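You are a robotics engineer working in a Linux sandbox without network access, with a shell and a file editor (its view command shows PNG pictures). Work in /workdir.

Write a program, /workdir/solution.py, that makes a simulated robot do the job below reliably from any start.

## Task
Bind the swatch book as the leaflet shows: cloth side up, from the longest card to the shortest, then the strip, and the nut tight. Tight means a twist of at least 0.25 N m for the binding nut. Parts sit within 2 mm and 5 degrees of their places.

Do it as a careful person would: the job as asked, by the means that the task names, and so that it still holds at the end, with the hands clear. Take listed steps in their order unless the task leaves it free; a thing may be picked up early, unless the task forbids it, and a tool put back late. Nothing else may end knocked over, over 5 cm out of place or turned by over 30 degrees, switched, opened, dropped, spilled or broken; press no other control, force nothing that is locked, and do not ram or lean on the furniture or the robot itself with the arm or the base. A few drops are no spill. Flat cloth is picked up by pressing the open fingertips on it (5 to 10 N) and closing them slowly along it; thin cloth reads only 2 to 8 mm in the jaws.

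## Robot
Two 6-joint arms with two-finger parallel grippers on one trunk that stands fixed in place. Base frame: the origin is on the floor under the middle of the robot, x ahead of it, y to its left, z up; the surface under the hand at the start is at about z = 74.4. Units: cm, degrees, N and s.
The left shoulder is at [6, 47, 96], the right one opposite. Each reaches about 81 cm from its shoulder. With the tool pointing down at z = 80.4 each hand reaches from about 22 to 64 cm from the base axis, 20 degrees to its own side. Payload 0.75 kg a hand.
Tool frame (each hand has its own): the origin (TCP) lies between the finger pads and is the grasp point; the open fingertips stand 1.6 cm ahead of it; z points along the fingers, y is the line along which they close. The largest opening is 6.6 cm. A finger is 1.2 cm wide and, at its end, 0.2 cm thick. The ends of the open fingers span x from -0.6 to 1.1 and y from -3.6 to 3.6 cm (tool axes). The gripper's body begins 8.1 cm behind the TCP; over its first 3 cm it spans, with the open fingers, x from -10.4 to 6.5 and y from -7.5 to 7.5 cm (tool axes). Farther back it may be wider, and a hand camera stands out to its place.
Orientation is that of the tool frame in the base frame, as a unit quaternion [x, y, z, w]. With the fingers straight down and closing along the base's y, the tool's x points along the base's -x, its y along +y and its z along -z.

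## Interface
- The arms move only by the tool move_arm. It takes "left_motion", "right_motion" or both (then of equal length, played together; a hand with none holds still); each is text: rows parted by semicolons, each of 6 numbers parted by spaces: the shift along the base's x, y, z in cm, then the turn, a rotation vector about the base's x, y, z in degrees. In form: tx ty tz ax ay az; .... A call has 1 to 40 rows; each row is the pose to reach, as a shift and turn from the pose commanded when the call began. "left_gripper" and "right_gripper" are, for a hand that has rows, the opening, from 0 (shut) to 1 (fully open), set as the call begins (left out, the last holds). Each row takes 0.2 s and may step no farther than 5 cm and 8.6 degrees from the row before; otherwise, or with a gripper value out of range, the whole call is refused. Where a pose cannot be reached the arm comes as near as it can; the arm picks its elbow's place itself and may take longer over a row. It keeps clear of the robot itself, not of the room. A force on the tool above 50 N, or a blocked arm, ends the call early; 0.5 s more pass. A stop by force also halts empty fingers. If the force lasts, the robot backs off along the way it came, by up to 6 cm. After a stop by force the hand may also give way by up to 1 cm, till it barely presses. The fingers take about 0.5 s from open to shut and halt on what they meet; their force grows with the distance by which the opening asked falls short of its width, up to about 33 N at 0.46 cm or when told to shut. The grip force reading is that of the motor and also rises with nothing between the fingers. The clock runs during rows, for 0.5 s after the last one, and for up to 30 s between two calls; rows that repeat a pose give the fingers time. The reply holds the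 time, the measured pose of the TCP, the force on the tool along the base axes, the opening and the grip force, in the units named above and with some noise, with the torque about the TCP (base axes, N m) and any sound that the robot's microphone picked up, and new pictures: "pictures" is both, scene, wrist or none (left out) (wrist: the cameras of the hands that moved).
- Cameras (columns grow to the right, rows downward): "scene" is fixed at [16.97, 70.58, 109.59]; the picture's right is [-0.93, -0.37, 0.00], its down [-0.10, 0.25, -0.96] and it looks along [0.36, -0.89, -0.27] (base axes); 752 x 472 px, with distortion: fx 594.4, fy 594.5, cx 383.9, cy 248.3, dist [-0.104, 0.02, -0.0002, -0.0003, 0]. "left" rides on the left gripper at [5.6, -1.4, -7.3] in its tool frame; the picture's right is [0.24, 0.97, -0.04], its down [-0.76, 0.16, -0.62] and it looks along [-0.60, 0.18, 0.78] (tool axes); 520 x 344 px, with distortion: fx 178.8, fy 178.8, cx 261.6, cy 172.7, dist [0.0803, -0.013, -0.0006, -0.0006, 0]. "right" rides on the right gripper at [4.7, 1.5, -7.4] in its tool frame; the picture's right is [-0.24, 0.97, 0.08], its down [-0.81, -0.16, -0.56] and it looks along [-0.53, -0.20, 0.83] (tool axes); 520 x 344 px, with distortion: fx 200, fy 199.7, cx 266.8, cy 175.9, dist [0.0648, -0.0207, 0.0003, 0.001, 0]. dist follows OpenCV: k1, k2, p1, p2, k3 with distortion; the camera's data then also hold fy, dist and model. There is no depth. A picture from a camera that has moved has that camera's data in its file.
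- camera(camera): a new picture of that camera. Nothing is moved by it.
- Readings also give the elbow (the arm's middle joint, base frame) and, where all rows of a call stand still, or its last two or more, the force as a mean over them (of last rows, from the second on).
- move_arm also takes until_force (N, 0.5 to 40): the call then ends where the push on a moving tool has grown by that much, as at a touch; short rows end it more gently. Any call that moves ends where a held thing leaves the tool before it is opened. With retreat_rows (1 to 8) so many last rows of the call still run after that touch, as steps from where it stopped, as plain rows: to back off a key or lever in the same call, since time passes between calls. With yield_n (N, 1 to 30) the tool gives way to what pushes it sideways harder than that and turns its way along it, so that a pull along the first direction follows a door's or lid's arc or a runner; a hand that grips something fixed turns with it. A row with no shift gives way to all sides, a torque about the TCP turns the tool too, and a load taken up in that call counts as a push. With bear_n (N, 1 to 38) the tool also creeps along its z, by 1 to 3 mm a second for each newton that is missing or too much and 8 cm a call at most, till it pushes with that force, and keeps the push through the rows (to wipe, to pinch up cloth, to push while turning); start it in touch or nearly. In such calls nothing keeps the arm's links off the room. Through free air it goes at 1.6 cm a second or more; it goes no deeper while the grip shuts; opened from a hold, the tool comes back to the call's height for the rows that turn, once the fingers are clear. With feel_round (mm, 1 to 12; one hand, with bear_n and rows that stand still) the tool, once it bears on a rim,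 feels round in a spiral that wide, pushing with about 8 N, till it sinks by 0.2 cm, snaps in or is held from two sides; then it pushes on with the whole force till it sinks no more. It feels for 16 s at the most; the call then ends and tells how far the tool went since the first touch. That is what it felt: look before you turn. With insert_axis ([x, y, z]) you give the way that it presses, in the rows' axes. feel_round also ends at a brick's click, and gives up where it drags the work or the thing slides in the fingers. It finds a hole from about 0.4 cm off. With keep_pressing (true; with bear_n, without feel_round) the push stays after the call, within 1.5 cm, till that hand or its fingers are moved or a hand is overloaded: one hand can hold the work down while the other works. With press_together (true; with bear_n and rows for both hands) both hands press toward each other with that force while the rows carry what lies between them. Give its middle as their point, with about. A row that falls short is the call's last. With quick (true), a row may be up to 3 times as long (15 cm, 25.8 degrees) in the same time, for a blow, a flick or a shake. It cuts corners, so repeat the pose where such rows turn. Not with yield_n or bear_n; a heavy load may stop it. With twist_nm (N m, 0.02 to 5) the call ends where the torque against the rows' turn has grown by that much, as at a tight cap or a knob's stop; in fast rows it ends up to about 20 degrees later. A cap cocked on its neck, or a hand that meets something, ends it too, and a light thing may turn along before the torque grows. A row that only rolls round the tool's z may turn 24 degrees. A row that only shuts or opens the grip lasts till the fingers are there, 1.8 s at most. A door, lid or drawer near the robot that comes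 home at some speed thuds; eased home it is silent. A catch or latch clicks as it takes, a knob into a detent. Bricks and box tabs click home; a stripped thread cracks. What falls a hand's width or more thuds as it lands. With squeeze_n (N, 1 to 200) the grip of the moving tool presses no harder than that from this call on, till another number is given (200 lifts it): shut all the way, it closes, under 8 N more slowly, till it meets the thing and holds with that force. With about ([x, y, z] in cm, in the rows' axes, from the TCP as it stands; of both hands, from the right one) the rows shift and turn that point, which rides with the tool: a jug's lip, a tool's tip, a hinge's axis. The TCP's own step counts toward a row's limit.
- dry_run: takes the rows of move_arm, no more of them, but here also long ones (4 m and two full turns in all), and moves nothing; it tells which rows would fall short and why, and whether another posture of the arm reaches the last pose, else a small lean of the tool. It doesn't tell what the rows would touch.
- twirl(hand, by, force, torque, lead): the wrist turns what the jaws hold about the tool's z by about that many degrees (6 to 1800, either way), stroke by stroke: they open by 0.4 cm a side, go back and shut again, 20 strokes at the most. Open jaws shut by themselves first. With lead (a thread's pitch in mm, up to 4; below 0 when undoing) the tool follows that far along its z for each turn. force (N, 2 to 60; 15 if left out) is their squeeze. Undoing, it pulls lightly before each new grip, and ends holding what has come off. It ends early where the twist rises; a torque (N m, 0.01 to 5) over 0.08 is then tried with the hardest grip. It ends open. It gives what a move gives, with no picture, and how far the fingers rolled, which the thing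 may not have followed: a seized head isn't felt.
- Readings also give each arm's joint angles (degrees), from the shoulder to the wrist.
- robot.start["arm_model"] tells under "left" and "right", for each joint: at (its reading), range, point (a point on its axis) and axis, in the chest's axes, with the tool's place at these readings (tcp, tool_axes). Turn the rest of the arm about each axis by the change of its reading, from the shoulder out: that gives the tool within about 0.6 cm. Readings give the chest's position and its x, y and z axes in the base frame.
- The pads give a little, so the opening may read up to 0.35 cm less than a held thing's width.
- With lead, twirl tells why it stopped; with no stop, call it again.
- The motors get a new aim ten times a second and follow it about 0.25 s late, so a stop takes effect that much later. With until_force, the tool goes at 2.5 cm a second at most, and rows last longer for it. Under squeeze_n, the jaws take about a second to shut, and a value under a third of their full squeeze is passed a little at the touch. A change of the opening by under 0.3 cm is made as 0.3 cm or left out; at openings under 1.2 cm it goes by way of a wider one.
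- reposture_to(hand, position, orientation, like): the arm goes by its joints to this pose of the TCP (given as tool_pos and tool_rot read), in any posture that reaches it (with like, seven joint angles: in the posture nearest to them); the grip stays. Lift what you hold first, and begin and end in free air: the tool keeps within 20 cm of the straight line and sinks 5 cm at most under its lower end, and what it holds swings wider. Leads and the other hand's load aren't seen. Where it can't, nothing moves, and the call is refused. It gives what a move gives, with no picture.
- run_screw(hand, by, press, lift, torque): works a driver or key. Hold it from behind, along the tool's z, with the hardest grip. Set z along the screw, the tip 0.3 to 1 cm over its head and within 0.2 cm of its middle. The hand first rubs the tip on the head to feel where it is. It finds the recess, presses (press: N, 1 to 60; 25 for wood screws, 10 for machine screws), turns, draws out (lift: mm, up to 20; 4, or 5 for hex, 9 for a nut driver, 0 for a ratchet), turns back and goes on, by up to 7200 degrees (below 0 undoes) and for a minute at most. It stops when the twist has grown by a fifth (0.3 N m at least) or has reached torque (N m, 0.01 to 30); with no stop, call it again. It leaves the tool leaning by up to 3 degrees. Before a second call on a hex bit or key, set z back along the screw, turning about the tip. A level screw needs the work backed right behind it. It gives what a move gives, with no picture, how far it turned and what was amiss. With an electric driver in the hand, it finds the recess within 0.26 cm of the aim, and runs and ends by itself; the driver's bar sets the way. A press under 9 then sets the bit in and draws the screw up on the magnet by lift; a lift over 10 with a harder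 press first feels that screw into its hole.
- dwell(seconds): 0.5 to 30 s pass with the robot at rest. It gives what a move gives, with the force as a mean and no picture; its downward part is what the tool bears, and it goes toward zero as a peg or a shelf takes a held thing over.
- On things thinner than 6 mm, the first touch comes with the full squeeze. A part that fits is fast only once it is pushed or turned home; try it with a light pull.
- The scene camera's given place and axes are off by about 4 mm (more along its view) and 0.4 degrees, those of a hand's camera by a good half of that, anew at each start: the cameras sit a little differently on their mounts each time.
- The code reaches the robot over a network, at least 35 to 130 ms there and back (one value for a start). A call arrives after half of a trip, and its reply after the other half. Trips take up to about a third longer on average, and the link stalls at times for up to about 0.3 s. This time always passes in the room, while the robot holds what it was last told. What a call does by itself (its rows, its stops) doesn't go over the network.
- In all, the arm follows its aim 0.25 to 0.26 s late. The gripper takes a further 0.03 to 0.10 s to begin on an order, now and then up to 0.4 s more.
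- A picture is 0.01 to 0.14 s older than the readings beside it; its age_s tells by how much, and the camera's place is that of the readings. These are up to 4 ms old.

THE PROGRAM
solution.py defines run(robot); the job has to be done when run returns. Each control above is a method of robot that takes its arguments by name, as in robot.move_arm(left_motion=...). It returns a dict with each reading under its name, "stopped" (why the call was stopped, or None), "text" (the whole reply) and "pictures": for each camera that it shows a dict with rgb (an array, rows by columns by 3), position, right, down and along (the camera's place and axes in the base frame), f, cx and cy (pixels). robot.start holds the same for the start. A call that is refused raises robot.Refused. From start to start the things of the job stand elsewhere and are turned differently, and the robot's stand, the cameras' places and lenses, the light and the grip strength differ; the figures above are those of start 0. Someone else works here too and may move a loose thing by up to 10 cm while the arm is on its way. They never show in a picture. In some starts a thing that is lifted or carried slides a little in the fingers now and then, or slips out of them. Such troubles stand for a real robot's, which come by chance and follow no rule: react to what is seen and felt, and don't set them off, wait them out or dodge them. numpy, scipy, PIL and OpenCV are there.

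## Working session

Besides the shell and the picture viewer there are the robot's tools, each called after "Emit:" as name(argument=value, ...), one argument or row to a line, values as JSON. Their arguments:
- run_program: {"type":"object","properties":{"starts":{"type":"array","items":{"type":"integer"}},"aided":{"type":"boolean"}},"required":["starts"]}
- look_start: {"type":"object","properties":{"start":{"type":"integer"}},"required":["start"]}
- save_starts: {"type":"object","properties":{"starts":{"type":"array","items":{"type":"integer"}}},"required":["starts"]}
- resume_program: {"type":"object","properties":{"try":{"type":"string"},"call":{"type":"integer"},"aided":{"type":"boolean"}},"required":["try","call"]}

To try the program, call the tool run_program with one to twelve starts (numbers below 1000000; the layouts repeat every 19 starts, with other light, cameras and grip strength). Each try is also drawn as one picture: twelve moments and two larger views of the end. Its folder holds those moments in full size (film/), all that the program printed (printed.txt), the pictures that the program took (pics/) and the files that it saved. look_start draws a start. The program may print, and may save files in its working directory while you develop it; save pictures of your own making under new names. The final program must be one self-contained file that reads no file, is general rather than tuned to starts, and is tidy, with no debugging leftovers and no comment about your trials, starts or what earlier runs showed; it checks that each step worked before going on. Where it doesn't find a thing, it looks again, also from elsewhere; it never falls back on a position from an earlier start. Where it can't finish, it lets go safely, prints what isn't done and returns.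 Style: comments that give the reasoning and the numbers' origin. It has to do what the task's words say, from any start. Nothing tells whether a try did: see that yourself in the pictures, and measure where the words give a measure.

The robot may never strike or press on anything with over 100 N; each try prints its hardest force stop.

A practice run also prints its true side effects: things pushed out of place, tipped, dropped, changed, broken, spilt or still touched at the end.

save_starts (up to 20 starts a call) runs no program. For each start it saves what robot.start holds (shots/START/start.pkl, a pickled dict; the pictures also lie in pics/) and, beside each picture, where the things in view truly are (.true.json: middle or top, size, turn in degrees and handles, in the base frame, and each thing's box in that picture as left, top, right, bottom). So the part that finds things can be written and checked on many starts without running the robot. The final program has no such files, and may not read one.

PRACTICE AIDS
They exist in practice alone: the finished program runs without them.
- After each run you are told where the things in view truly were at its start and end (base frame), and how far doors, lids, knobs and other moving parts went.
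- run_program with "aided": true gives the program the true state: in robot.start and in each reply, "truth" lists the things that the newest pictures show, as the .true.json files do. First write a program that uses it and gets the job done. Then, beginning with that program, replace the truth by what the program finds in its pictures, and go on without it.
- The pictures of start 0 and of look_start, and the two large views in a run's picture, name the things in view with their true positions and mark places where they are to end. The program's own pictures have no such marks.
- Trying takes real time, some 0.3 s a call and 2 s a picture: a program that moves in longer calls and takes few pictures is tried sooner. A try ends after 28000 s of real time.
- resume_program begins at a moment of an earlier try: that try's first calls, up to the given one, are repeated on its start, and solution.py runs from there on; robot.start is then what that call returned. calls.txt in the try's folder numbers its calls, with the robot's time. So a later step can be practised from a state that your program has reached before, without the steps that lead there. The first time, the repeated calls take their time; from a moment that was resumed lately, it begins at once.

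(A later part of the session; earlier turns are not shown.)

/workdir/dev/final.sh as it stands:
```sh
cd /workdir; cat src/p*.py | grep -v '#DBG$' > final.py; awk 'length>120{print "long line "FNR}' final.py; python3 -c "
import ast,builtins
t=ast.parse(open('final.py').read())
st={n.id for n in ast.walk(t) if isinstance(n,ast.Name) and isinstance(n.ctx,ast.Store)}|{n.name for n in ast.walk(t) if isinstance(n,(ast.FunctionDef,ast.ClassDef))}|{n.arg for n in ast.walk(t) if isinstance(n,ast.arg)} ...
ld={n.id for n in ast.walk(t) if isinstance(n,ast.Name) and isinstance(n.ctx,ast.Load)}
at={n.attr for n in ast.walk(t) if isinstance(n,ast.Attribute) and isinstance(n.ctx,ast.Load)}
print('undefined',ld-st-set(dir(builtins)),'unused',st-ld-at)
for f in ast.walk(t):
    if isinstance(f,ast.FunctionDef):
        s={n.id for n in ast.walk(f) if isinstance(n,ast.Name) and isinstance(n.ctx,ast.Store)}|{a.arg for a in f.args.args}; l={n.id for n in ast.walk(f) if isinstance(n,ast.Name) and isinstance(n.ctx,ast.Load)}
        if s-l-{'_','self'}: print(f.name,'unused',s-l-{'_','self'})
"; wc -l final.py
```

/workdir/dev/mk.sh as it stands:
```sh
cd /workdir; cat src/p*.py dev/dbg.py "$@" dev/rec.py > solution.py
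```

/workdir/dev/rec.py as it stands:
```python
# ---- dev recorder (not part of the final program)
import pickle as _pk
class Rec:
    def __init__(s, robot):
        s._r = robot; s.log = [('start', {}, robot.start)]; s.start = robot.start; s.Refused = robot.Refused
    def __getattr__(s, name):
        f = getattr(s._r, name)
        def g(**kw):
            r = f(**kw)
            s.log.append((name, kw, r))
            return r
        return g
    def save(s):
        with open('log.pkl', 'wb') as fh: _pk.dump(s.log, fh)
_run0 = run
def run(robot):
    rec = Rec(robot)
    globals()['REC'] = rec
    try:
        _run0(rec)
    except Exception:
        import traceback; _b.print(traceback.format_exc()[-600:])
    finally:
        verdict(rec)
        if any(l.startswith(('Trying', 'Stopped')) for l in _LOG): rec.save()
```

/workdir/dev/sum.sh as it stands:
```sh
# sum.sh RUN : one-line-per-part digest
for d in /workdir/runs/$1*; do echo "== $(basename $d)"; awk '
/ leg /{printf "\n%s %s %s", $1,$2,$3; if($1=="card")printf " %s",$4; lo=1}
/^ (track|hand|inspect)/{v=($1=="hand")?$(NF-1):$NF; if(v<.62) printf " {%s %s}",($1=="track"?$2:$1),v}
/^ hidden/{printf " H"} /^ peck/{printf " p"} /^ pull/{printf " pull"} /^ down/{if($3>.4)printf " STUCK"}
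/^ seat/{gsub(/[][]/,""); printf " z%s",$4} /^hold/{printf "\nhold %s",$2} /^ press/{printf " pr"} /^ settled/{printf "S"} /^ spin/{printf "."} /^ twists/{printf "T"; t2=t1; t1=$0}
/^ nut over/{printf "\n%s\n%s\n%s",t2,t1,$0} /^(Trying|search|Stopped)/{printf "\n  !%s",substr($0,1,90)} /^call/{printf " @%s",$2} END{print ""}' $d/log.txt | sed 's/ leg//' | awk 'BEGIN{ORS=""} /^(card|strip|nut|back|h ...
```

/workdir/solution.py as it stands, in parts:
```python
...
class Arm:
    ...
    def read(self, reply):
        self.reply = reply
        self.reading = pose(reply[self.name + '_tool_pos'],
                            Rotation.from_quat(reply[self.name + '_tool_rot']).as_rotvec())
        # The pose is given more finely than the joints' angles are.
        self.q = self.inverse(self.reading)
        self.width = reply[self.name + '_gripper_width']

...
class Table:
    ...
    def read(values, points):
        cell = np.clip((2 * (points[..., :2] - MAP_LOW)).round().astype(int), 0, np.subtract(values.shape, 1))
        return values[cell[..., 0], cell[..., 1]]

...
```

```bash
cd /workdir && sh dev/final.sh; sed -n 1,620p final.py
```

```text
undefined set() unused {'_'}
1743 final.py
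"""Bind the swatch book: six cards from the longest to the shortest, then the strip, then the nut, tight.

The holes leave about a millimetre round the post, while the arms' readings are off by millimetres and degrees. So:
1. Both hands photograph the table. The errors of the joints' readings are fitted so that these pictures agree.
2. The parts are found by their holes and measured by fitting their outlines to the pictures' edges.
3. The hands must thread nearly upright, which they can't do everywhere. A planner picks a place for the back, and for
   each part a hand, a grasp and, where need be, a stop on the table to take it anew.
4. Each part is measured in the hand together with the book, threaded, let go, and checked in new pictures.
5. One hand pins the book while the other runs the nut down. The wrist's torque tells when it is tight.
A step that fails frees the hand, looks for what may have moved, and is tried again.

Units are cm, radians, N and N m. Poses are 4 x 4 transforms, in the base frame unless said otherwise.
"""
import copy
from contextlib import suppress
from itertools import cycle

import cv2
import numpy as np
from scipy.optimize import least_squares
from scipy.spatial.transform import Rotation

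DEG = np.pi / 180

# The hand in its tool frame, from the robot's description and its pictures.
OPENING = 6.6  # the largest opening
TIP = 1.6  # how far the fingertips stand ahead of the TCP
PAD = .3  # the middle of the pads, which span x from -0.2 to 0.8
RAIL = 7.9  # the radius that the fingers' rail sweeps when the hand rolls
# Corners of one finger with its knuckle, with y counted from its inner face.
FINGER = np.array([[.6, 0, 1.6], [.6, .3, 1.6], [-.6, 0, 1.6], [-.6, .3, 1.6], [1.1, 2.2, -2.2], [1.3, 3.6, -3],
                   [1.3, 4.2, -4.3], [1.3, 3.5, -5.5], [-1.3, 4.2, -4.3], [-1.3, 3.5, -5.5], [1.3, 0, -6],
                   [-1.6, 0, -6], [-1.6, 0, -7.5], [1, 0, -7.5], [0, 3, -7.5]])
# Outermost points of the hand: knuckles, rail, motor block, camera and wrist.
HAND = np.array([[x, side * y, z] for side in (1, -1) for x, y, z in (
    (0, 5.5, -2.2), (0, 7.5, -4.3), (-2.5, 7.5, -7), (2.5, 7.5, -7), (-10.4, 2, -8.5), (-7, 2, -8.5),
    (-10.4, 2, -13.5), (6.5, 2, -6.5), (5, 2.5, -14), (0, 5.5, -14))])

# The room. The table's height is the description's and only a first guess; the cameras tell the true one.
TABLE_GUESS = 74.4
REST = 1.5  # about how high the cards lie on their rests
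MAP_LOW, MAP_HIGH = np.array([8, -65]), np.array([88, 65])  # the corners of all that the arms can reach ahead
PLATFORM = np.array([19, 84.5])  # front and top (x, z) of the robot's own platform, and the 1 cm that the arm keeps off

# The kit at scale 1, measured in pictures. All its parts are larger or smaller alike; the back tells the scale.
CARD_LENGTHS = (16.5, 14.5, 12.5, 10.5, 8.5, 6.5)
THICK = {'back': .4, 'card': .3, 'strip': .8, 'nut': 1.4}
HEAD, HALF = 1.3, 2.8  # cards and strip: from the holes to the near end, and half the width
CLOTH, RIM = -1.35, .15  # where the cloth begins behind the holes, and the white rim beside it
HOLES = ((0, .33), (1.9, .23), (-1.9, .23))  # y and radius
BACK_HEAD, BACK_LENGTH, BACK_HALF = 1.9, 18.4, 3.4
POST_HEIGHT, POST_WIDTH, PIN_HEIGHT = 3.8, .55, 2.6  # the threaded post and the two pins beside it
NUT_RADIUS, NUT_WHEEL = 1.22, .88  # the knurled wheel's radius and height
CATCH, PITCH = .45, .1  # how far the nut slides down the post before the thread takes it, and its way for each turn
ORDER = ['card %d' % (i + 1) for i in range(len(CARD_LENGTHS))] + ['strip', 'nut']


class Failed(Exception):
    """A step that did not work and may be tried again."""


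class Lost(Failed):
    """A part that is not seen where it should be."""

    def __init__(self, part):
        super().__init__('the %s is not where it was' % part.name)


class Hopeless(Exception):
    """A reason to give up."""


# ---------------------------------------------------------------------------------------------------------------------
# Poses

def pose(shift=(0, 0, 0), turn=(0, 0, 0)):
    """The transform of a shift and a rotation vector."""
    T = np.eye(4)
    T[:3, :3] = cv2.Rodrigues(np.array(turn, float))[0]
    T[:3, 3] = shift
    return T


def at(x=0., y=0., z=0., yaw=0.):
    return pose((x, y, z), (0, 0, yaw))


def pitch(angle):
    return pose(turn=(0, angle, 0))


DOWN = pitch(np.pi)  # the fingers straight down, the camera toward -x
FLIP = pose(turn=(np.pi, 0, 0))  # the fingers straight down, the camera toward +x


def inv(T):
    return np.linalg.inv(T)


def apply(T, points):
    """Transform points. A stack of transforms gives a stack of point sets."""
    shift = T[..., None, :3, 3] if T.ndim > 2 else T[:3, 3]
    return np.asarray(points, float) @ T[..., :3, :3].swapaxes(-1, -2) + shift


def rotvec(T):
    return Rotation.from_matrix(T[:3, :3]).as_rotvec()


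def yaw_of(T):
    return np.arctan2(-T[0, 1], T[1, 1])


def tilt_of(T):
    return np.arccos(np.clip(T[..., 2, 2], -1, 1))


def level(T):
    return at(*T[:3, 3], yaw_of(T))


def squared(T):
    """A lying part's tilt is measured to about 3 degrees: less than 4 is taken as none."""
    return level(T) if tilt_of(T) < 4 * DEG else T


def wrap(angle):
    return (angle + np.pi) % (2 * np.pi) - np.pi


def norm(v):
    return np.linalg.norm(v, axis=-1)


def unit(v):
    return v / (norm(v)[..., None] + 1e-9)


# ---------------------------------------------------------------------------------------------------------------------
# The arms

class Arm:
    """One arm: its kinematics, the errors of its readings, and moves that allow for its soft joints.

    The joints are waist, shoulder, elbow, forearm roll, wrist bend and wrist roll. `reading` is the tool's pose as
    read, `tool` where it truly is, and `aim` the pose last commanded, from which the rows of a call count.
    """

    # Half of each joint's dead band: it starts to move only when its aim leads it by about this much.
    FRICTION = np.array([.3, .72, .42, .1, .1, .32]) * DEG

    def __init__(self, robot, name):
        self.robot, self.name = robot, name
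        self.side = 1 if name == 'left' else -1
        # The model lists seven joints, of which the third stands fixed.
        model = robot.start['arm_model'][name]
        points = np.array(model['point'])
        self.limits = np.delete(model['range'], 2, axis=0) * DEG
        self.shoulder = np.round(points[1] + robot.start['chest position'], 1)
        self.upper, self.fore = norm(points[3] - points[1]), norm(points[5] - points[3])
        self.hand = norm(model['tcp'] - points[5])
        # The upper arm is cranked: it leans by a fixed angle more than the shoulder reads.
        elbow, outward = points[3] - points[1], unit((points[5] - points[1])[:2])
        self.crank = np.arctan2(elbow[:2] @ outward, elbow[2]) - model['at'][1] * DEG
        # Errors to be found by calibration: joint zeros (6), camera in the tool (3), foot of the arm (3).
        self.errors = np.zeros(12)
        self.friction, self.drift = self.FRICTION.copy(), np.zeros(6)
        self.read(robot.start)
        self.aim, self.balance = self.reading, np.ones(3, np.float32)
        picture = robot.start['pictures'][name]
        axes = np.array([picture['right'], picture['down'], picture['along']]).T
        self.mount = inv(self.reading) @ pose(picture['position'], rotvec(axes))

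    def forward(self, q):
        return (at(*self.shoulder, q[0]) @ pitch(q[1] + self.crank) @ at(z=self.upper)
                @ pitch(q[2] - self.crank) @ at(z=self.fore, yaw=q[3])
                @ pitch(q[4]) @ at(z=self.hand, yaw=q[5]))

    def wrist(self, T):
        """The way from the shoulder to the wrist."""
        return T[..., :3, 3] - self.hand * T[..., :3, 2] - self.shoulder

    def inverse(self, T, least_bend=0.):
        """The joints for a pose or a stack of poses, with the elbow up."""
        w = self.wrist(T).reshape(-1, 3)
        bend = np.arccos(np.clip((norm(w) ** 2 - self.upper ** 2 - self.fore ** 2) / (2 * self.upper * self.fore),
                                 -1, np.cos(least_bend)))
        waist = np.arctan2(w[:, 1], w[:, 0])
        rise = (np.arctan2(norm(w[:, :2]), w[:, 2])
                - np.arctan2(self.fore * np.sin(bend), self.upper + self.fore * np.cos(bend)))
        M = Rotation.from_euler('ZY', np.c_[waist, rise + bend]).inv().as_matrix() @ T.reshape(-1, 4, 4)[:, :3, :3]
        q = np.c_[waist, rise - self.crank, bend + self.crank, np.arctan2(M[:, 1, 2], M[:, 0, 2]),
                  tilt_of(M), np.arctan2(M[:, 2, 1], -M[:, 2, 0])]
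        return q.reshape(*T.shape[:-2], 6)

    def true_pose(self, q):
        return at(*self.errors[9:]) @ self.forward(q + self.errors[:6])

    def joints_for(self, T):
        """The joints' readings that put the tool truly at a pose."""
        q = self.inverse(at(*-self.errors[9:]) @ T, self.least_bend) - self.errors[:6]
        q[..., 5] = wrap(q[..., 5])
        return q

    @property
    def least_bend(self):
        """Fully stretched, the arm can't be steered along its length. This bend costs only 0.5 cm of reach."""
        return 14 * DEG + max(self.errors[2], 0)

    @property
    def tool(self):
        return self.true_pose(self.q)

    def strain(self, T):
        """A cost of true poses: 0 with 3 cm to spare, 3 at the end of the reach or of a joint, steep beyond."""
        reach = (self.upper + self.fore) * np.cos(self.least_bend / 2)
        spare = reach - norm(self.wrist(T) - self.errors[9:])
        q = self.joints_for(T)
        degrees_per_cm = [3, 1.2, 3, 3, 3, 4]
        play = np.minimum(q - self.limits[:, 0], self.limits[:, 1] - q) / DEG / degrees_per_cm
        spare = np.minimum(spare, play.min(-1) - 1)
        return np.maximum(3 - spare, 0) ** 2 / 3 + 50 * np.maximum(-spare, 0)

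    def read(self, reply):
        self.reply = reply
        self.reading = pose(reply[self.name + '_tool_pos'],
                            Rotation.from_quat(reply[self.name + '_tool_rot']).as_rotvec())
        # The pose is given more finely than the joints' angles are.
        self.q = self.inverse(self.reading)
        self.width = reply[self.name + '_gripper_width']

    def sag(self, q):
        """The lead that shoulder and elbow need to carry the arm: 1.35 degrees at a lever of 55 cm, and 0.5."""
        lever = self.upper * np.sin(q[1] + self.crank) + self.fore * np.sin(q[1] + q[2])
        return np.array([0, -1.35 * lever / 55, -.5, 0, 0, 0]) * DEG + self.drift

    def reposture(self, T):
        """Go by the joints to a pose as read. After it the arm's aim is known exactly."""
        self.read(self.robot.reposture_to(hand=self.name, position=T[:3, 3].tolist(),
                                          orientation=Rotation.from_matrix(T[:3, :3]).as_quat().tolist()))
        self.aim = T

    def send(self, aims, opening=None, **options):
        """One call of move_arm, through these aims. A stop, as when the load slips out, fails the step."""
        rows = [np.r_[T[:3, 3] - self.aim[:3, 3], rotvec(T @ inv(self.aim)) / DEG] for T in aims]
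        options[self.name + '_motion'] = '; '.join(' '.join('%.4f' % v for v in row) for row in rows)
        if opening is not None:
            options[self.name + '_gripper'] = float(np.clip(opening / OPENING, 0, 1))
        self.read(self.robot.move_arm(**options))
        self.aim = aims[-1]
        if self.reply['stopped']:
            self.aim = self.forward(self.q + self.sag(self.q))
            raise Failed(self.reply['stopped'])

    def move(self, goal, step=3., learn=True, **options):
        """Move the joints evenly to a true pose, each led by its friction and its load.

        `step` is the most that a row may shift. With `learn`, for free air only, the miss improves the leads.
        """
        end = np.clip(self.joints_for(goal), self.limits[:, 0] + DEG, self.limits[:, 1] - DEG)
        start, way = self.q, end - self.q
        sense = np.clip(way / (.08 * DEG), -1, 1)
        lead = sense * self.friction
        # A row may step 5 cm and 8.6 degrees at most. The last one is short, so that the arm doesn't overshoot.
        marks = [self.forward(start + way * s) for s in np.linspace(0, 1, 9)]
        count = 8 * max(max(norm(b[:3, 3] - a[:3, 3]) / step, norm(rotvec(b @ inv(a))) / (8 * DEG))
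                        for a, b in zip(marks, marks[1:]))
        shares = np.linspace(0, 1, int(count) + 2)
        if count > 1:
            shares = np.r_[shares[:-1], 1 - .3 * shares[1], 1]
        aims = [self.forward(q + lead + self.sag(q)) for q in start + shares[:, None] * way]
        slack = aims[0][:3, 3] - self.aim[:3, 3]
        aims[:0] = [at(*slack * s) @ self.aim for s in np.linspace(0, 1, int(norm(slack) / 4) + 2)[1:-1]]
        for i in range(0, len(aims), 20):
            self.send(aims[i:i + 20], **options)
        if learn:
            miss = np.clip(end - self.q, -.5 * DEG, .5 * DEG)
            self.drift += .15 * miss
            self.friction = np.clip(self.friction + .05 * miss * sense, .6 * self.FRICTION, 1.5 * self.FRICTION)

    def settle(self, goal, within, tries=5):
        """Each move ends a millimetre or so off, by chance: repeat it till the readings are near enough."""
        for _ in range(tries):
            self.move(goal, step=1)
            if np.all(np.abs(apply(inv(goal), self.tool[:3, 3])) < within):
                break

    def relax(self):
        """Take back the lead, so that friction holds every joint against the aim's noise."""
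        self.send([self.forward(self.q + self.sag(self.q))])

    def swing(self, goal, **options):
        """A long move. It goes by stages, so that the hand turns about the vertical and its load stays level."""
        start, way, tool = self.q, self.joints_for(goal) - self.q, self.tool
        turn = way[0] - way[5]
        turn += wrap(yaw_of(goal @ inv(tool)) - turn)
        lean = rotvec(inv(at(yaw=turn) @ tool) @ goal)
        for s in np.linspace(0, 1, int(np.abs(way).max() / (50 * DEG)) + 2)[1:-1]:
            T = at(yaw=s * turn) @ tool @ pose(turn=s * lean)
            self.move(at(*self.wrist(self.true_pose(start + s * way)) - self.wrist(T)) @ T, **options)
        self.move(goal, **options)

    def roll(self, angle):
        """Turn the hand about its own axis, in rows of under 24 degrees. Returns the torque about that axis."""
        self.send([self.aim @ at(yaw=a) for a in np.linspace(0, angle, int(abs(angle) / (23 * DEG)) + 2)[1:]])
        return abs(self.reply[self.name + '_wrist_torque'] @ self.reading[:3, 2])

    def grip(self, opening, rows=3, **options):
        """Set the opening (None keeps it) and stand still for some rows of 0.2 s."""
        self.send([self.aim] * rows, opening, **options)

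    def look(self):
        """A picture is a little older than its readings, so it is taken after a row that stands still."""
        self.send([self.aim], pictures='wrist')
< truncated lines 317-355 >
...[s * corners[:, None] + (1 - s) * corners for s in (0, .2, .35, .5)]).reshape(-1, 3)
        ahead = (points - self.eye) @ self.camera[:3, 2] > .3
        if ahead.any():
            hull = cv2.convexHull(self.project(points[ahead]).round().astype(np.int32))
            cv2.fillConvexPoly(self.free, hull, 0)
            cv2.polylines(self.free, [hull], True, 0, 2 * margin)

    def project(self, points):
        """OpenCV's lens model, capped so that points far outside the picture don't fold back into it."""
        local = (points - self.eye) @ self.camera[:3, :3]
        x = local[..., :2] / np.maximum(local[..., 2:], .05)
        r2 = np.minimum((x * x).sum(-1, keepdims=True), 3.)
        k = self.dist
        skew = 2 * k[2:4] * x[..., :1] * x[..., 1:] + k[3:1:-1] * (r2 + 2 * x * x)
        return (x * (1 + k[0] * r2 + k[1] * r2 ** 2) + np.clip(skew, -.05, .05)) * self.focal + self.centre

    def sees(self, points):
        """Which points are in free view. The picture's corners, over 58 degrees off its axis, are left out."""
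        pixel = np.clip(self.project(points), 0, np.subtract(self.free.shape[::-1], 1)).round().astype(int)
        return (self.free[pixel[..., 1], pixel[..., 0]] > 0) & (unit(points - self.eye) @ self.camera[:3, 2] > .53)

    def rays(self, pixels):
        """Directions of pixels in the camera's own axes."""
        K = np.array([[self.focal[0], 0, self.centre[0]], [0, self.focal[1], self.centre[1]], [0, 0, 1]])
        until = (cv2.TERM_CRITERIA_COUNT + cv2.TERM_CRITERIA_EPS, 30, 1e-6)
        x = cv2.undistortPointsIter(np.array(pixels, float).reshape(-1, 1, 2), K, self.dist, None, None, until)
        return unit(np.c_[x[:, 0], np.ones(len(x))])

    def colours(self, points):
        pixels = self.project(points).astype(np.float32)
        found = cv2.remap(self.smooth, pixels.reshape(len(pixels), -1, 2), None, cv2.INTER_LINEAR,
                          borderMode=cv2.BORDER_REPLICATE)
        return found.reshape(points.shape)

    def from_above(self, z, slant):
        """The picture drawn onto the level z, out to `slant` times the camera's height: colours, validity, places."""
        radius = (self.eye[2] - z) * np.sqrt(slant ** 2 - 1)
        low = np.maximum(np.floor(self.eye[:2] - radius), MAP_LOW)
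        high = np.minimum(np.ceil(self.eye[:2] + radius), MAP_HIGH)
        points = grid(low, high, z, MAP_RES)
        valid = self.sees(points) & (norm(points[..., :2] - self.eye[:2]) < radius)
        return self.colours(points), valid, points


def match_views(views, z):
    """Features seen twice, as rows (view, view, ray, ray). Drawn from above, all views look alike."""
    sift, features, rows = cv2.SIFT_create(contrastThreshold=.015), [], []
    for index, view in enumerate(views):
        image, valid, points = view.from_above(z, 2.6)
        keys, marks = sift.detectAndCompute(cv2.cvtColor(image, cv2.COLOR_RGB2GRAY).astype(np.uint8),
                                            cv2.erode(valid.astype(np.uint8), np.ones((7, 7))))
        if len(keys) > 1:
            places = points[0, 0] + np.array([(k.pt[1], k.pt[0], 0) for k in keys]) / MAP_RES
            features.append((index, places, view.rays(view.project(places)), marks,
                             np.array([k.angle * DEG for k in keys]), np.array([k.size for k in keys])))
    for n, (i, places, rays, marks, angles, sizes) in enumerate(features):
        for j, places2, rays2, marks2, angles2, _ in features[:n]:
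            gap = np.sqrt(np.abs((marks ** 2).sum(1)[:, None] + (marks2 ** 2).sum(1) - 2 * marks @ marks2.T))
            # Two cameras, each 6 degrees off, see a point 40 cm away up to 8 cm apart.
            gap[(norm(places[:, None] - places2) > 8) | (np.abs(wrap(angles[:, None] - angles2)) > 30 * DEG)] = 999
            best, ranked = gap.argmin(1), np.sort(gap, 1)
            # Lowe's ratio test. Blobs over 2 cm have no sharp place.
            clear = (ranked[:, 0] < 220) & (ranked[:, 0] < .75 * ranked[:, 1]) & (sizes < 2 * MAP_RES)
            rows += [(i, j, *rays[k], *rays2[best[k]]) for k in np.nonzero(clear)[0]]
    return np.array(rows)


def calibrate(arms, views, matches):
    """Find the arms' errors that make the rays of matched features meet. Returns the points where they do."""
    i, j = matches[:, :2].T.astype(int)
    readings = np.array([v.arm.forward(v.q)[:3, 3] for v in views])
    spread, first = np.tile(ERROR_SPREAD, len(arms)), np.concatenate([arm.errors for arm in arms])
    focal = np.mean([v.focal for v in views])

    def rays(errors):
        for arm, values in zip(arms, errors.reshape(len(arms), -1)):
            arm.errors = values.copy()
        for view in views:
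            view.place()
        T = np.array([v.camera for v in views])
        return (np.einsum('nij,nj->ni', T[i, :3, :3], matches[:, 2:5]), T[i, :3, 3],
                np.einsum('nij,nj->ni', T[j, :3, :3], matches[:, 5:8]), T[j, :3, 3] - T[i, :3, 3])

    def misses(x, soft):
        a, _, b, base = rays(first + x * spread)
        # Sampson's distance under Cauchy's loss, so that false matches count little.
        pixels = focal * (np.cross(a, b) * base).sum(1) / np.sqrt(norm(np.cross(a, base)) ** 2
                                                                  + norm(np.cross(b, base)) ** 2 + .1)
        # Rays alone would let the whole scene drift. On the whole the tool is where it is read, within 1 cm.
        off = np.array([v.tool[:3, 3] for v in views]) - readings
        return np.r_[np.sign(pixels) * np.sqrt(np.log1p((pixels / soft) ** 2)), x, off.ravel()]

    x = np.zeros(len(spread))
    for soft in (8, 2, .7):
        x = least_squares(misses, x, args=(soft,), max_nfev=12).x
    a, eye, b, base = rays(first + x * spread)
    across = np.cross(a, b)
    meet = (norm(across) > .15) & (np.abs((unit(across) * base).sum(1)) < .25)
    depth = (np.cross(base, b) * across).sum(1) / (norm(across) ** 2 + 1e-9)
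    return (eye + a * depth[:, None])[meet]


# ---------------------------------------------------------------------------------------------------------------------
# Measuring the parts by their edges

# An edge point is a row: place (3), direction (3), outward normal (3) and the mix of colour channels (3) that gets
# brighter along the normal. Green and blue set white off from every cloth; all zero stands for any change of colour.
WHITER, BRIGHTER, ANY = np.array([0, .5, .5]), np.ones(3) / 3, np.zeros(3)
TABLE_GREY = 170  # the brightness that the table is scaled to, which leaves room for white
GLARE = .02  # blur shifts an edge by about this much toward its darker side
FOUND = .36  # the least share of a part's edges that shows it is there; clutter alone gives up to about 0.25
LYING = [.5, .5, .03, .004, .004, .05]  # the spread of a part that may have slid on the table, but not tipped
SCATTER = np.random.default_rng(0).normal(0, 1.7, (2500, 6))  # poses to be tried, in spreads; a few pixels apart


def line(a, b, normal, mix, step=.25):
    a, b = np.array(a, float), np.array(b, float)
    count = max(3, int(norm(b - a) / step))
    return np.c_[np.linspace(a, b, count + 2)[1:-1], np.tile(np.r_[unit(b - a), normal, mix], (count, 1))]


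def circle(centre, radius, mix, count=12):
    angles = np.arange(count) * 2 * np.pi / count
    out = np.c_[np.cos(angles), np.sin(angles), 0 * angles]
    return np.c_[centre + radius * out, np.cross([0, 0, 1], out), out, np.tile(mix, (count, 1))]


def rectangle(back, front, half, mix):
    return np.r_[line([front, -half, 0], [front, half, 0], [1, 0, 0], mix),
                 line([back, -half, 0], [back, half, 0], [-1, 0, 0], mix),
                 line([back, half, 0], [front, half, 0], [0, 1, 0], mix),
                 line([back, -half, 0], [front, -half, 0], [0, -1, 0], mix)]


def silhouette(edges, eye, depth):
    """Where a side face is in view, the outline runs along its lower edge."""
    facing = ((eye - edges[:, :3]) * edges[:, 6:9]).sum(1) > 0
    edges[facing, 2] -= depth
    return edges


def steepness(change, mix):
    return np.where(mix.any(-1), (change * mix).sum(-1), norm(change) / np.sqrt(3))


def find_edges(view, T, edges, radius):
    """Search `radius` pixels across each edge point for a near and steep change of colour.

    Returns the points' places, the pixels per cm of their shift, their misses in pixels, and weights.
    """
    places = apply(T, edges[:, :3])
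    if not len(edges):
        return places, places, places[:, 0], places[:, 0]
    pixels = view.project(places)
    slope = np.stack([(view.project(places + .01 * e) - pixels) / .01 for e in np.eye(3)], 1)
    along = unit(np.einsum('ni,nij->nj', edges[:, 3:6] @ T[:3, :3].T, slope))
    across = along[:, ::-1] * [1, -1]
    across *= np.sign(np.einsum('ni,nij,nj->n', edges[:, 6:9] @ T[:3, :3].T, slope, across))[:, None]
    steps = np.arange(-radius - 1, radius + 1.01, .5)
    probes = pixels[:, None] + steps[:, None] * across[:, None]
    profile = sum(cv2.remap(view.smooth, (probes + s * along[:, None]).astype(np.float32), None, cv2.INTER_CUBIC,
                            borderMode=cv2.BORDER_REPLICATE) for s in (-.7, .7)) / 2
    rise = steepness(profile[:, 2:] - profile[:, :-2], edges[:, None, 9:])
    peak = (rise[:, 1:-1] >= rise[:, 2:]) & (rise[:, 1:-1] > rise[:, :-2])
    merit = np.sqrt(np.maximum(peak * rise[:, 1:-1], 0)) * np.exp(-.5 * (steps[2:-2] / radius) ** 2)
    k, n = merit.argmax(1), np.arange(len(places))
    # A parabola through three samples places the edge between them. A rise under 1.5 grey levels is grain.
    before, top, after = rise[n, k], rise[n, k + 1], rise[n, k + 2]
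    miss = steps[k + 2] + np.clip(.25 * (before - after) / np.minimum(before - 2 * top + after, -1e-6), -.5, .5)
    weight = np.clip((top * peak[n, k] - 1.5) / 6, 0, 1)
    return places, np.einsum('nij,nj->ni', slope, across), miss, weight


def fit(T, model, views, spread, radii=(6, 4, 3, 2, 2), anchor=None):
    """Move a body's pose till its edges lie on the pictures' edges.

    `spread` tells how far it may plausibly shift (3), turn (3) and grow (1), in the axes of `anchor`.
    Each of the `radii` is one round of search and robust least squares.
    Returns the pose, the growth, and the share of the visible edge points that were found.
    """
    anchor = level(T) if anchor is None else anchor
    start, x, prior = inv(anchor) @ T, np.zeros(7), 1 / np.square(spread)
    for radius in radii:
        rows, misses, weights, crosswise = [], [], [], []
        for view in views:
            edges = model(apply(inv(T), view.eye))
            edges[:, :3] *= 1 + x[6]
            edges = edges[view.sees(apply(T, edges[:, :3]))]
            places, slope, miss, weight = find_edges(view, T, edges, radius)
            local = slope @ anchor[:3, :3]
            rows.append(np.c_[local, np.cross(apply(inv(anchor), places) - x[:3], local),
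                              ((places - T[:3, 3]) * slope).sum(1)])
            misses.append(miss)
            weights.append(weight)
            crosswise.append(np.abs(edges[:, 6]) > .7)
        A, miss, weight, cross = map(np.concatenate, (rows, misses, weights, crosswise))
        step = np.zeros(7)
        for soft in (radius, radius / 2, radius / 4):
            w = weight / (1 + ((miss - A @ step) / soft) ** 2) / radius
            step = np.linalg.solve(A.T @ (A * w[:, None]) + np.diag(prior), A.T @ (miss * w) - prior * x)
        x += step
        T = anchor @ pose(x[:3], x[3:6]) @ start
    # A long part that has slid along itself still shows its sides, so its few cross edges count as much as they do.
    found = weight * (np.abs(miss - A @ step) < 1.)
    share = np.sqrt(np.prod([(found[group].sum() + 1) / (group.sum() + 2) for group in (cross, ~cross)]))
    return T, x[6], share * min(len(found) / 20, 1)  # a few points prove little


def likely_moves(part, T, views, spread, anchor, count=5):
    """Of the SCATTER of the anchor, those few distinct poses that put the part's edges on the most contrast."""
    moved = np.tile(np.eye(4), (len(SCATTER), 1, 1))
    moved[:, :3, 3] = SCATTER[:, :3] * spread[:3]
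    moved[:, :3, :3] = Rotation.from_rotvec(SCATTER[:, 3:] * spread[3:]).as_matrix()
    moved = anchor @ moved
    poses, score = moved @ inv(anchor) @ T, np.zeros(len(moved))
    for view in views:
        edges = part.edges(apply(inv(T), view.eye))
        edges = edges[view.sees(apply(T, edges[:, :3]))]
        if len(edges):
            places, _, normals, mix = np.split(edges[::len(edges) // 60 + 1], 4, axis=1)
            step = normals * norm(apply(T, places) - view.eye)[:, None] * 2.5 / view.focal[0]  # 2.5 pixels
            change = view.colours(apply(poses, places + step)) - view.colours(apply(poses, places - step))
            score += np.clip(steepness(change, mix) / 20, 0, 1).sum(1)
    corners = part.corners(poses)
    for _ in range(count):
        best = score.argmax()
        yield moved[best]
        score[norm(corners - corners[best]).mean(1) < .3] = -1


def refit(part, T, views, spread, anchor=None):
    """Fit a part near a pose, and from likely poses farther off unless nearly all its edges are found at once.

    Returns the best pose and its share of edges. The nearest fit is given up only for a clearly better one.
    """
    anchor = level(T) if anchor is None else anchor

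    def fit_from(start):
        return fit(start @ inv(anchor) @ T, part.edges, views, spread + [1e-5], (5, 3, 2, 2), start)[::2]

    fits = [fit_from(anchor)]
    if fits[0][1] < .8:
        fits += map(fit_from, likely_moves(part, T, views, spread, anchor))
    return max(fits, key=lambda f: f[1] + .06 * (f is fits[0]))


class Part:
    """A part of the book. Its frame T lies on its top face at the middle hole, with x toward the head."""

    def __init__(self, kind, scale, T, length=None):
        self.kind, self.scale, self.T = kind, scale, T
        self.length = length or {'back': BACK_LENGTH, 'strip': 2 * HEAD, 'nut': 2 * NUT_RADIUS}[kind]
        self.name = 'card %d' % (CARD_LENGTHS.index(length) + 1) if kind == 'card' else kind
        self.held = None  # its pose in the tool frame, while it is in a hand
        self.snags = []  # places where fingers failed to take it
        self.layers = []  # for the back: the parts that are on it
        self.height = 0.  # of its top over the back's, in the bound book
        self.colour = None

    def outline(self, eye):
        """The edges, but for the holes, as seen from a point of the part's frame."""
        eye = eye / self.scale
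        if self.kind == 'back':
            edges = silhouette(rectangle(BACK_HEAD - BACK_LENGTH, BACK_HEAD, BACK_HALF, BRIGHTER), eye, THICK['back'])
        elif self.kind == 'nut':
            edges = silhouette(circle([0, 0, -.1], NUT_RADIUS - GLARE, ANY, 36), eye, NUT_WHEEL)
        elif self.kind == 'strip':
            edges = silhouette(rectangle(GLARE - HEAD, HEAD - GLARE, HALF - GLARE, ANY), eye, THICK['strip'])
```

```bash
cd /workdir && sh dev/mk.sh && python3 -c "import ast;ast.parse(open('solution.py').read())" && free -m && ps aux --sort=-%mem | head -5
```

```text
               total        used        free      shared  buff/cache   available
Mem:            3984         366        3211          13         638        3618
Swap:              0           0           0
USER       PID %CPU %MEM    VSZ   RSS TTY      STAT START   TIME COMMAND
root         1  0.4  0.3  65948 13860 ?        S<Ll Jan04   3:39 /process_api --firecracker-init --addr 0.0.0.0:2024 --max-ws-buffer-size 32768 --block-local-connections --log-vsock-port 5002 --control-vsock-port 5001 --listen-vsock-port 2024 --tcp-readiness-only --auth-required
agent     9082  0.0  0.1   7112  4224 ?        R    03:58   0:00 ps aux --sort=-%mem
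agent      449  0.0  0.0   6068  3544 ?        Ss   Jan04   0:00 bash /dev/fd/3
```

Emit:
run_program(
  starts=[68,67,66,69],
  aided=true,
)

```text
start 68: the program ran to its end; ended at 938 s after 667 calls; force stops 0; side effects: none; picture: runs/033_start68/film.png
truly, at the start (base frame, cm): swatch book back middle [38.1, -6.5, 75.2], turned -100.0 degrees; green satin swatch middle [38.0, 14.9, 74.8], turned 97.0 degrees; cream cotton swatch middle [27.3, -23.5, 74.8], turned 89.0 degrees; red satin swatch middle [39.4, 4.9, 74.8], turned 95.0 degrees; grey wool swatch middle [25.6, 4.7, 74.8], turned 94.0 degrees; purple lining swatch middle [41.5, -27.4, 74.8], turned 65.0 degrees; black crepe swatch middle [23.7, 14.8, 74.8], turned 85.0 degrees; binding strip middle [35.8, -34.9, 75.1], turned -105.0 degrees; binding nut middle [43.8, -23.8, 74.0], turned -99.0 degrees; card rest middle [33.0, 9.8, 73.8], turned -91.0 degrees; card rest middle [32.0, -29.0, 73.8], turned -105.0 degrees; leaflet middle [62.4, -23.8, 86.7], turned -99.0 degrees; jar lid middle [43.4, 27.0, 74.2], turned -146.0 degrees; chalk jar middle [36.2, 34.5, 75.4], turned -118.0 degrees; orange tray middle [24.1, -47.8, 74.3], turned -46.0 degrees; puffer bulb middle [50.2, 33.9, 75.8], turned -106.0 degrees
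truly, at the end (base frame, cm): swatch book back middle [34.5, -11.0, 75.2], turned 45.0 degrees; green satin swatch middle [34.4, -10.5, 73.7], turned 47.0 degrees; cream cotton swatch middle [33.7, -9.8, 74.0], turned 46.0 degrees; red satin swatch middle [32.8, -9.2, 74.3], turned 45.0 degrees; grey wool swatch middle [32.0, -8.4, 74.6], turned 45.0 degrees; purple lining swatch middle [31.4, -7.7, 74.9], turned 46.0 degrees; black crepe swatch middle [30.6, -7.0, 75.2], turned 45.0 degrees; binding strip middle [29.2, -5.6, 75.8], turned -135.0 degrees; binding nut middle [29.1, -5.5, 77.0], turned 62.0 degrees; card rest middle [31.8, -29.3, 73.8], turned -106.0 degrees; chalk jar middle [36.2, 34.5, 75.4], turned -118.0 degrees; orange tray middle [24.1, -47.8, 74.3], turned -46.0 degrees; jar lid middle [43.4, 27.0, 74.2], turned -146.0 degrees; puffer bulb middle [50.2, 33.9, 75.8], turned -106.0 degrees; card rest middle [33.0, 9.9, 73.8], turned -91.0 degrees; tension nut middle [22.1, -62.3, 73.8], turned -48.0 degrees
VERDICT ok [] ['The swatch book is bound.']

start 67: the program ran to its end; ended at 883 s after 583 calls; force stops 0; side effects: none; picture: runs/033_start67/film.png
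truly, at the start (base frame, cm): swatch book back middle [45.5, 7.2, 76.2], turned -82.0 degrees; green satin swatch middle [56.3, -7.8, 76.0], turned -110.0 degrees; cream cotton swatch middle [44.0, 25.7, 76.0], turned -80.0 degrees; red satin swatch middle [55.1, -17.4, 76.0], turned 69.0 degrees; grey wool swatch middle [41.5, -12.4, 76.0], turned -104.0 degrees; purple lining swatch middle [58.5, 27.0, 76.0], turned -84.0 degrees; black crepe swatch middle [42.6, -3.0, 76.0], turned -104.0 degrees; binding strip middle [57.2, 17.2, 76.2], turned -154.0 degrees; binding nut middle [34.3, -14.8, 74.8], turned 38.0 degrees; card rest middle [50.7, 21.2, 75.0], turned -84.0 degrees; card rest middle [50.3, -10.5, 75.0], turned -109.0 degrees; nozzle slider middle [35.4, 44.9, 75.5], turned -45.0 degrees; jar lid middle [44.9, 44.6, 75.3], turned -40.0 degrees; orange tray middle [43.4, -31.0, 75.4], turned -91.0 degrees; puffer bulb middle [56.2, 43.1, 77.1], turned -76.0 degrees; chalk jar middle [51.6, 51.7, 76.6], turned -96.0 degrees
truly, at the end (base frame, cm): swatch book back middle [34.9, 8.6, 76.2], turned -170.0 degrees; green satin swatch middle [34.9, 8.3, 74.7], turned -170.0 degrees; cream cotton swatch middle [35.1, 7.3, 75.0], turned -170.0 degrees; red satin swatch middle [35.2, 6.3, 75.3], turned -170.0 degrees; grey wool swatch middle [35.4, 5.4, 75.6], turned -170.0 degrees; purple lining swatch middle [35.6, 4.4, 75.9], turned -170.0 degrees; black crepe swatch middle [35.8, 3.5, 76.2], turned -170.0 degrees; binding strip middle [36.1, 1.6, 76.7], turned 10.0 degrees; binding nut middle [36.1, 1.6, 77.8], turned 162.0 degrees; nozzle slider middle [35.4, 44.9, 75.5], turned -45.0 degrees; tension nut middle [35.7, -48.1, 74.8], turned -136.0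 degrees; orange tray middle [43.4, -31.0, 75.4], turned -91.0 degrees; card rest middle [50.6, 21.2, 75.0], turned -84.0 degrees; chalk jar middle [51.6, 51.7, 76.6], turned -96.0 degrees; puffer bulb middle [56.2, 43.1, 77.1], turned -76.0 degrees; card rest middle [50.5, -10.6, 75.0], turned -109.0 degrees
VERDICT ok [] ['The swatch book is bound.']

start 66: the program ran to its end; ended at 813 s after 588 calls; force stops 0; side effects: none; picture: runs/033_start66/film.png
truly, at the start (base frame, cm): swatch book back middle [34.8, 7.9, 76.8], turned -80.0 degrees; green satin swatch middle [30.2, -11.6, 76.6], turned 77.0 degrees; cream cotton swatch middle [42.4, 19.5, 76.6], turned -95.0 degrees; red satin swatch middle [29.4, -2.8, 76.6], turned -110.0 degrees; grey wool swatch middle [44.3, -5.5, 76.6], turned -104.0 degrees; purple lining swatch middle [26.8, 18.8, 76.6], turned 98.0 degrees; black crepe swatch middle [44.8, -14.3, 76.6], turned 88.0 degrees; binding strip middle [29.7, 28.4, 76.8], turned -97.0 degrees; binding nut middle [24.3, -21.3, 75.5], turned 96.0 degrees; card rest middle [35.9, -8.3, 75.7], turned 78.0 degrees; orange tray middle [29.9, -35.3, 76.1], turned -122.0 degrees; card rest middle [35.6, 23.6, 75.7], turned 93.0 degrees; bobbin winder middle [38.0, -51.9, 79.6], turned -99.0 degrees; tension nut middle [26.5, -52.8, 75.6], turned -111.0 degrees; leaflet middle [66.7, 15.0, 89.0], turned -75.0 degrees; puffer bulb middle [37.9, 46.3, 77.9], turned -78.0 degrees
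truly, at the end (base frame, cm): swatch book back middle [38.1, 4.6, 76.8], turned 84.0 degrees; green satin swatch middle [37.8, 4.8, 75.5], turned 85.0 degrees; cream cotton swatch middle [36.8, 4.9, 75.8], turned 85.0 degrees; red satin swatch middle [35.9, 5.0, 76.0], turned 85.0 degrees; grey wool swatch middle [35.0, 5.0, 76.3], turned 85.0 degrees; purple lining swatch middle [34.1, 5.0, 76.6], turned 84.0 degrees; black crepe swatch middle [33.2, 5.2, 76.9], turned 84.0 degrees; binding strip middle [31.4, 5.3, 77.4], turned -95.0 degrees; binding nut middle [31.3, 5.3, 78.4], turned 51.0 degrees; orange tray middle [29.9, -35.3, 76.1], turned -122.0 degrees; jar lid middle [30.8, 45.5, 76.1], turned -50.0 degrees; card rest middle [35.6, 23.6, 75.7], turned 93.0 degrees; puffer bulb middle [37.9, 46.3, 77.9], turned -78.0 degrees; tension nut middle [26.5, -52.8, 75.6], turned -111.0 degrees; nozzle slider middle [27.4, 54.5, 76.3], turned -139.0 degrees; bobbin winder middle [38.0, -51.9, 79.6], turned -99.0 degrees
VERDICT ok [] ['The swatch book is bound.']

start 69: the program ran to its end; ended at 806 s after 591 calls; force stops 0; side effects: none; picture: runs/033_start69/film.png
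truly, at the start (base frame, cm): swatch book back middle [43.1, -0.9, 76.7], turned -72.0 degrees; green satin swatch middle [44.0, 23.3, 76.5], turned 93.0 degrees; cream cotton swatch middle [33.9, -18.0, 76.5], turned 99.0 degrees; red satin swatch middle [47.7, 14.0, 76.5], turned -79.0 degrees; grey wool swatch middle [32.2, 12.3, 76.5], turned -77.0 degrees; purple lining swatch middle [49.1, -15.8, 76.5], turned 100.0 degrees; black crepe swatch middle [29.3, 21.4, 76.5], turned 87.0 degrees; binding strip middle [46.4, -26.6, 76.7], turned -74.0 degrees; binding nut middle [37.9, -22.0, 75.9], turned -126.0 degrees; card rest middle [40.9, -21.8, 75.5], turned -80.0 degrees; card rest middle [39.6, 18.1, 75.5], turned -84.0 degrees; orange tray middle [39.2, -43.7, 75.9], turned -131.0 degrees; jar lid middle [37.1, 34.2, 75.9], turned -114.0 degrees; leaflet middle [71.7, -0.2, 88.0], turned -95.0 degrees; tension nut middle [33.6, -52.9, 75.4], turned -146.0 degrees; nozzle slider middle [27.5, 44.5, 76.1], turned -134.0 degrees
truly, at the end (base frame, cm): swatch book back middle [31.4, -3.7, 76.7], turned -2.0 degrees; green satin swatch middle [31.6, -3.3, 75.3], turned 0.0 degrees; cream cotton swatch middle [31.5, -2.4, 75.6], turned 0.0 degrees; red satin swatch middle [31.4, -1.3, 75.9], turned -2.0 degrees; grey wool swatch middle [31.4, -0.4, 76.2], turned -2.0 degrees; purple lining swatch middle [31.4, 0.5, 76.5], turned -2.0 degrees; black crepe swatch middle [31.5, 1.5, 76.8], turned -2.0 degrees; binding strip middle [31.6, 3.4, 77.3], turned -2.0 degrees; binding nut middle [31.6, 3.4, 78.4], turned 142.0 degrees; nozzle slider middle [27.5, 44.5, 76.1], turned -134.0 degrees; jar lid middle [37.1, 34.2, 75.9], turned -114.0 degrees;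 orange tray middle [39.2, -43.7, 75.9], turned -131.0 degrees; card rest middle [40.9, -21.8, 75.5], turned -80.0 degrees; tension nut middle [33.6, -52.9, 75.4], turned -146.0 degrees; card rest middle [39.6, 18.1, 75.5], turned -84.0 degrees; puffer bulb middle [46.1, 45.1, 77.7], turned -96.0 degrees
VERDICT ok [] ['The swatch book is bound.']
```

```bash
cd /workdir && sh dev/sum.sh 033
```

```text
== 033_start66
 | back 0.0 | card 1 1.0 p p z0.03 | card 2 0.0 p p z0.06 | card 3 0.1 p z0.03 | card 4 0.1 p p STUCK z0.01 | card 5 0.3 p p z-0.04 | card 6 0.1 p p z0.08 | strip 0.0 p p p z0.01 | nut 0.2 p p pull z0.75 | hold 0.6 pr pr pr pr prS........S..........S.STSTTST
 twists [0.34 0.36 0.36 0.3 0.34 0.46] 2.17 angle before 4
 twists [0.41 0.4 ] 2.16 angle before 25
 nut over strip -0.20
== 033_start67
 | back 0.5 | card 1 5.7 | card 1 0.0 p z0.06 | card 2 0.0 p z0.09 | card 3 0.1 p z0.08 | card 4 0.1 p z0.12 | card 5 0.3 p p z0.13 | card 6 0.3 p p z0.14 | strip 0.3 p z-0.07 | nut 0.0 p p pull z0.67 | hold 0.1 pr prS.S.......S.......S....STTT
 twists [0.29 0.32 0.35 0.39 0.41] 2.32 angle before 358
 twists [0.4 0.41] 2.36 angle before 21
 nut over strip 0.16
== 033_start68
 | back 0.0 | card 1 0.0 {hand 0.56} {hand 0.61} p p z0.13 | card 2 4.8 | card 2 0.0 p {hand 0.61} z0.15 | card 3 0.0 {hand 0.56} {hand 0.58} p p {hand 0.59} z0.19 | card 4 4.7 {hand 0.55} | card 4 0.0 p z0.12 | card 5 0.0 p p z0.03 | card 6 4.4 {hand 0.55} | card 6 0.0 p p z0.12 | strip 0.0 p p z0.21 | nut 0.0 {nut 0.59} {nut 0.57} {hand 0.58} p p pull z0.4 | hold 0.0 prS......S....S.S.S... {back 0.61}S... {back 0.59}STSTSTSTSTSTTTT {back 0.60}T
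 twists brisk 2.49 angle before 342
 twists brisk 2.49 angle before 343
 nut over strip -0.19
== 033_start69
 | back 1.1 | card 1 0.0 p p z0.05 | card 2 0.0 p z0.15 | card 3 0.0 p p z0.08 | card 4 0.0 p p z0.04 | card 5 0.0 p z0.13 | card 6 0.0 p p z0.07 | strip 0.0 p z0.19 | nut 0.0 p pull z0.71 | hold 0.2 prS. {back 0.61}.....S..........S.T {back 0.60}TTTTTTTTT
 twists brisk 2.3 angle before 217
 twists brisk 2.3 angle before 216
 nut over strip -0.03
```

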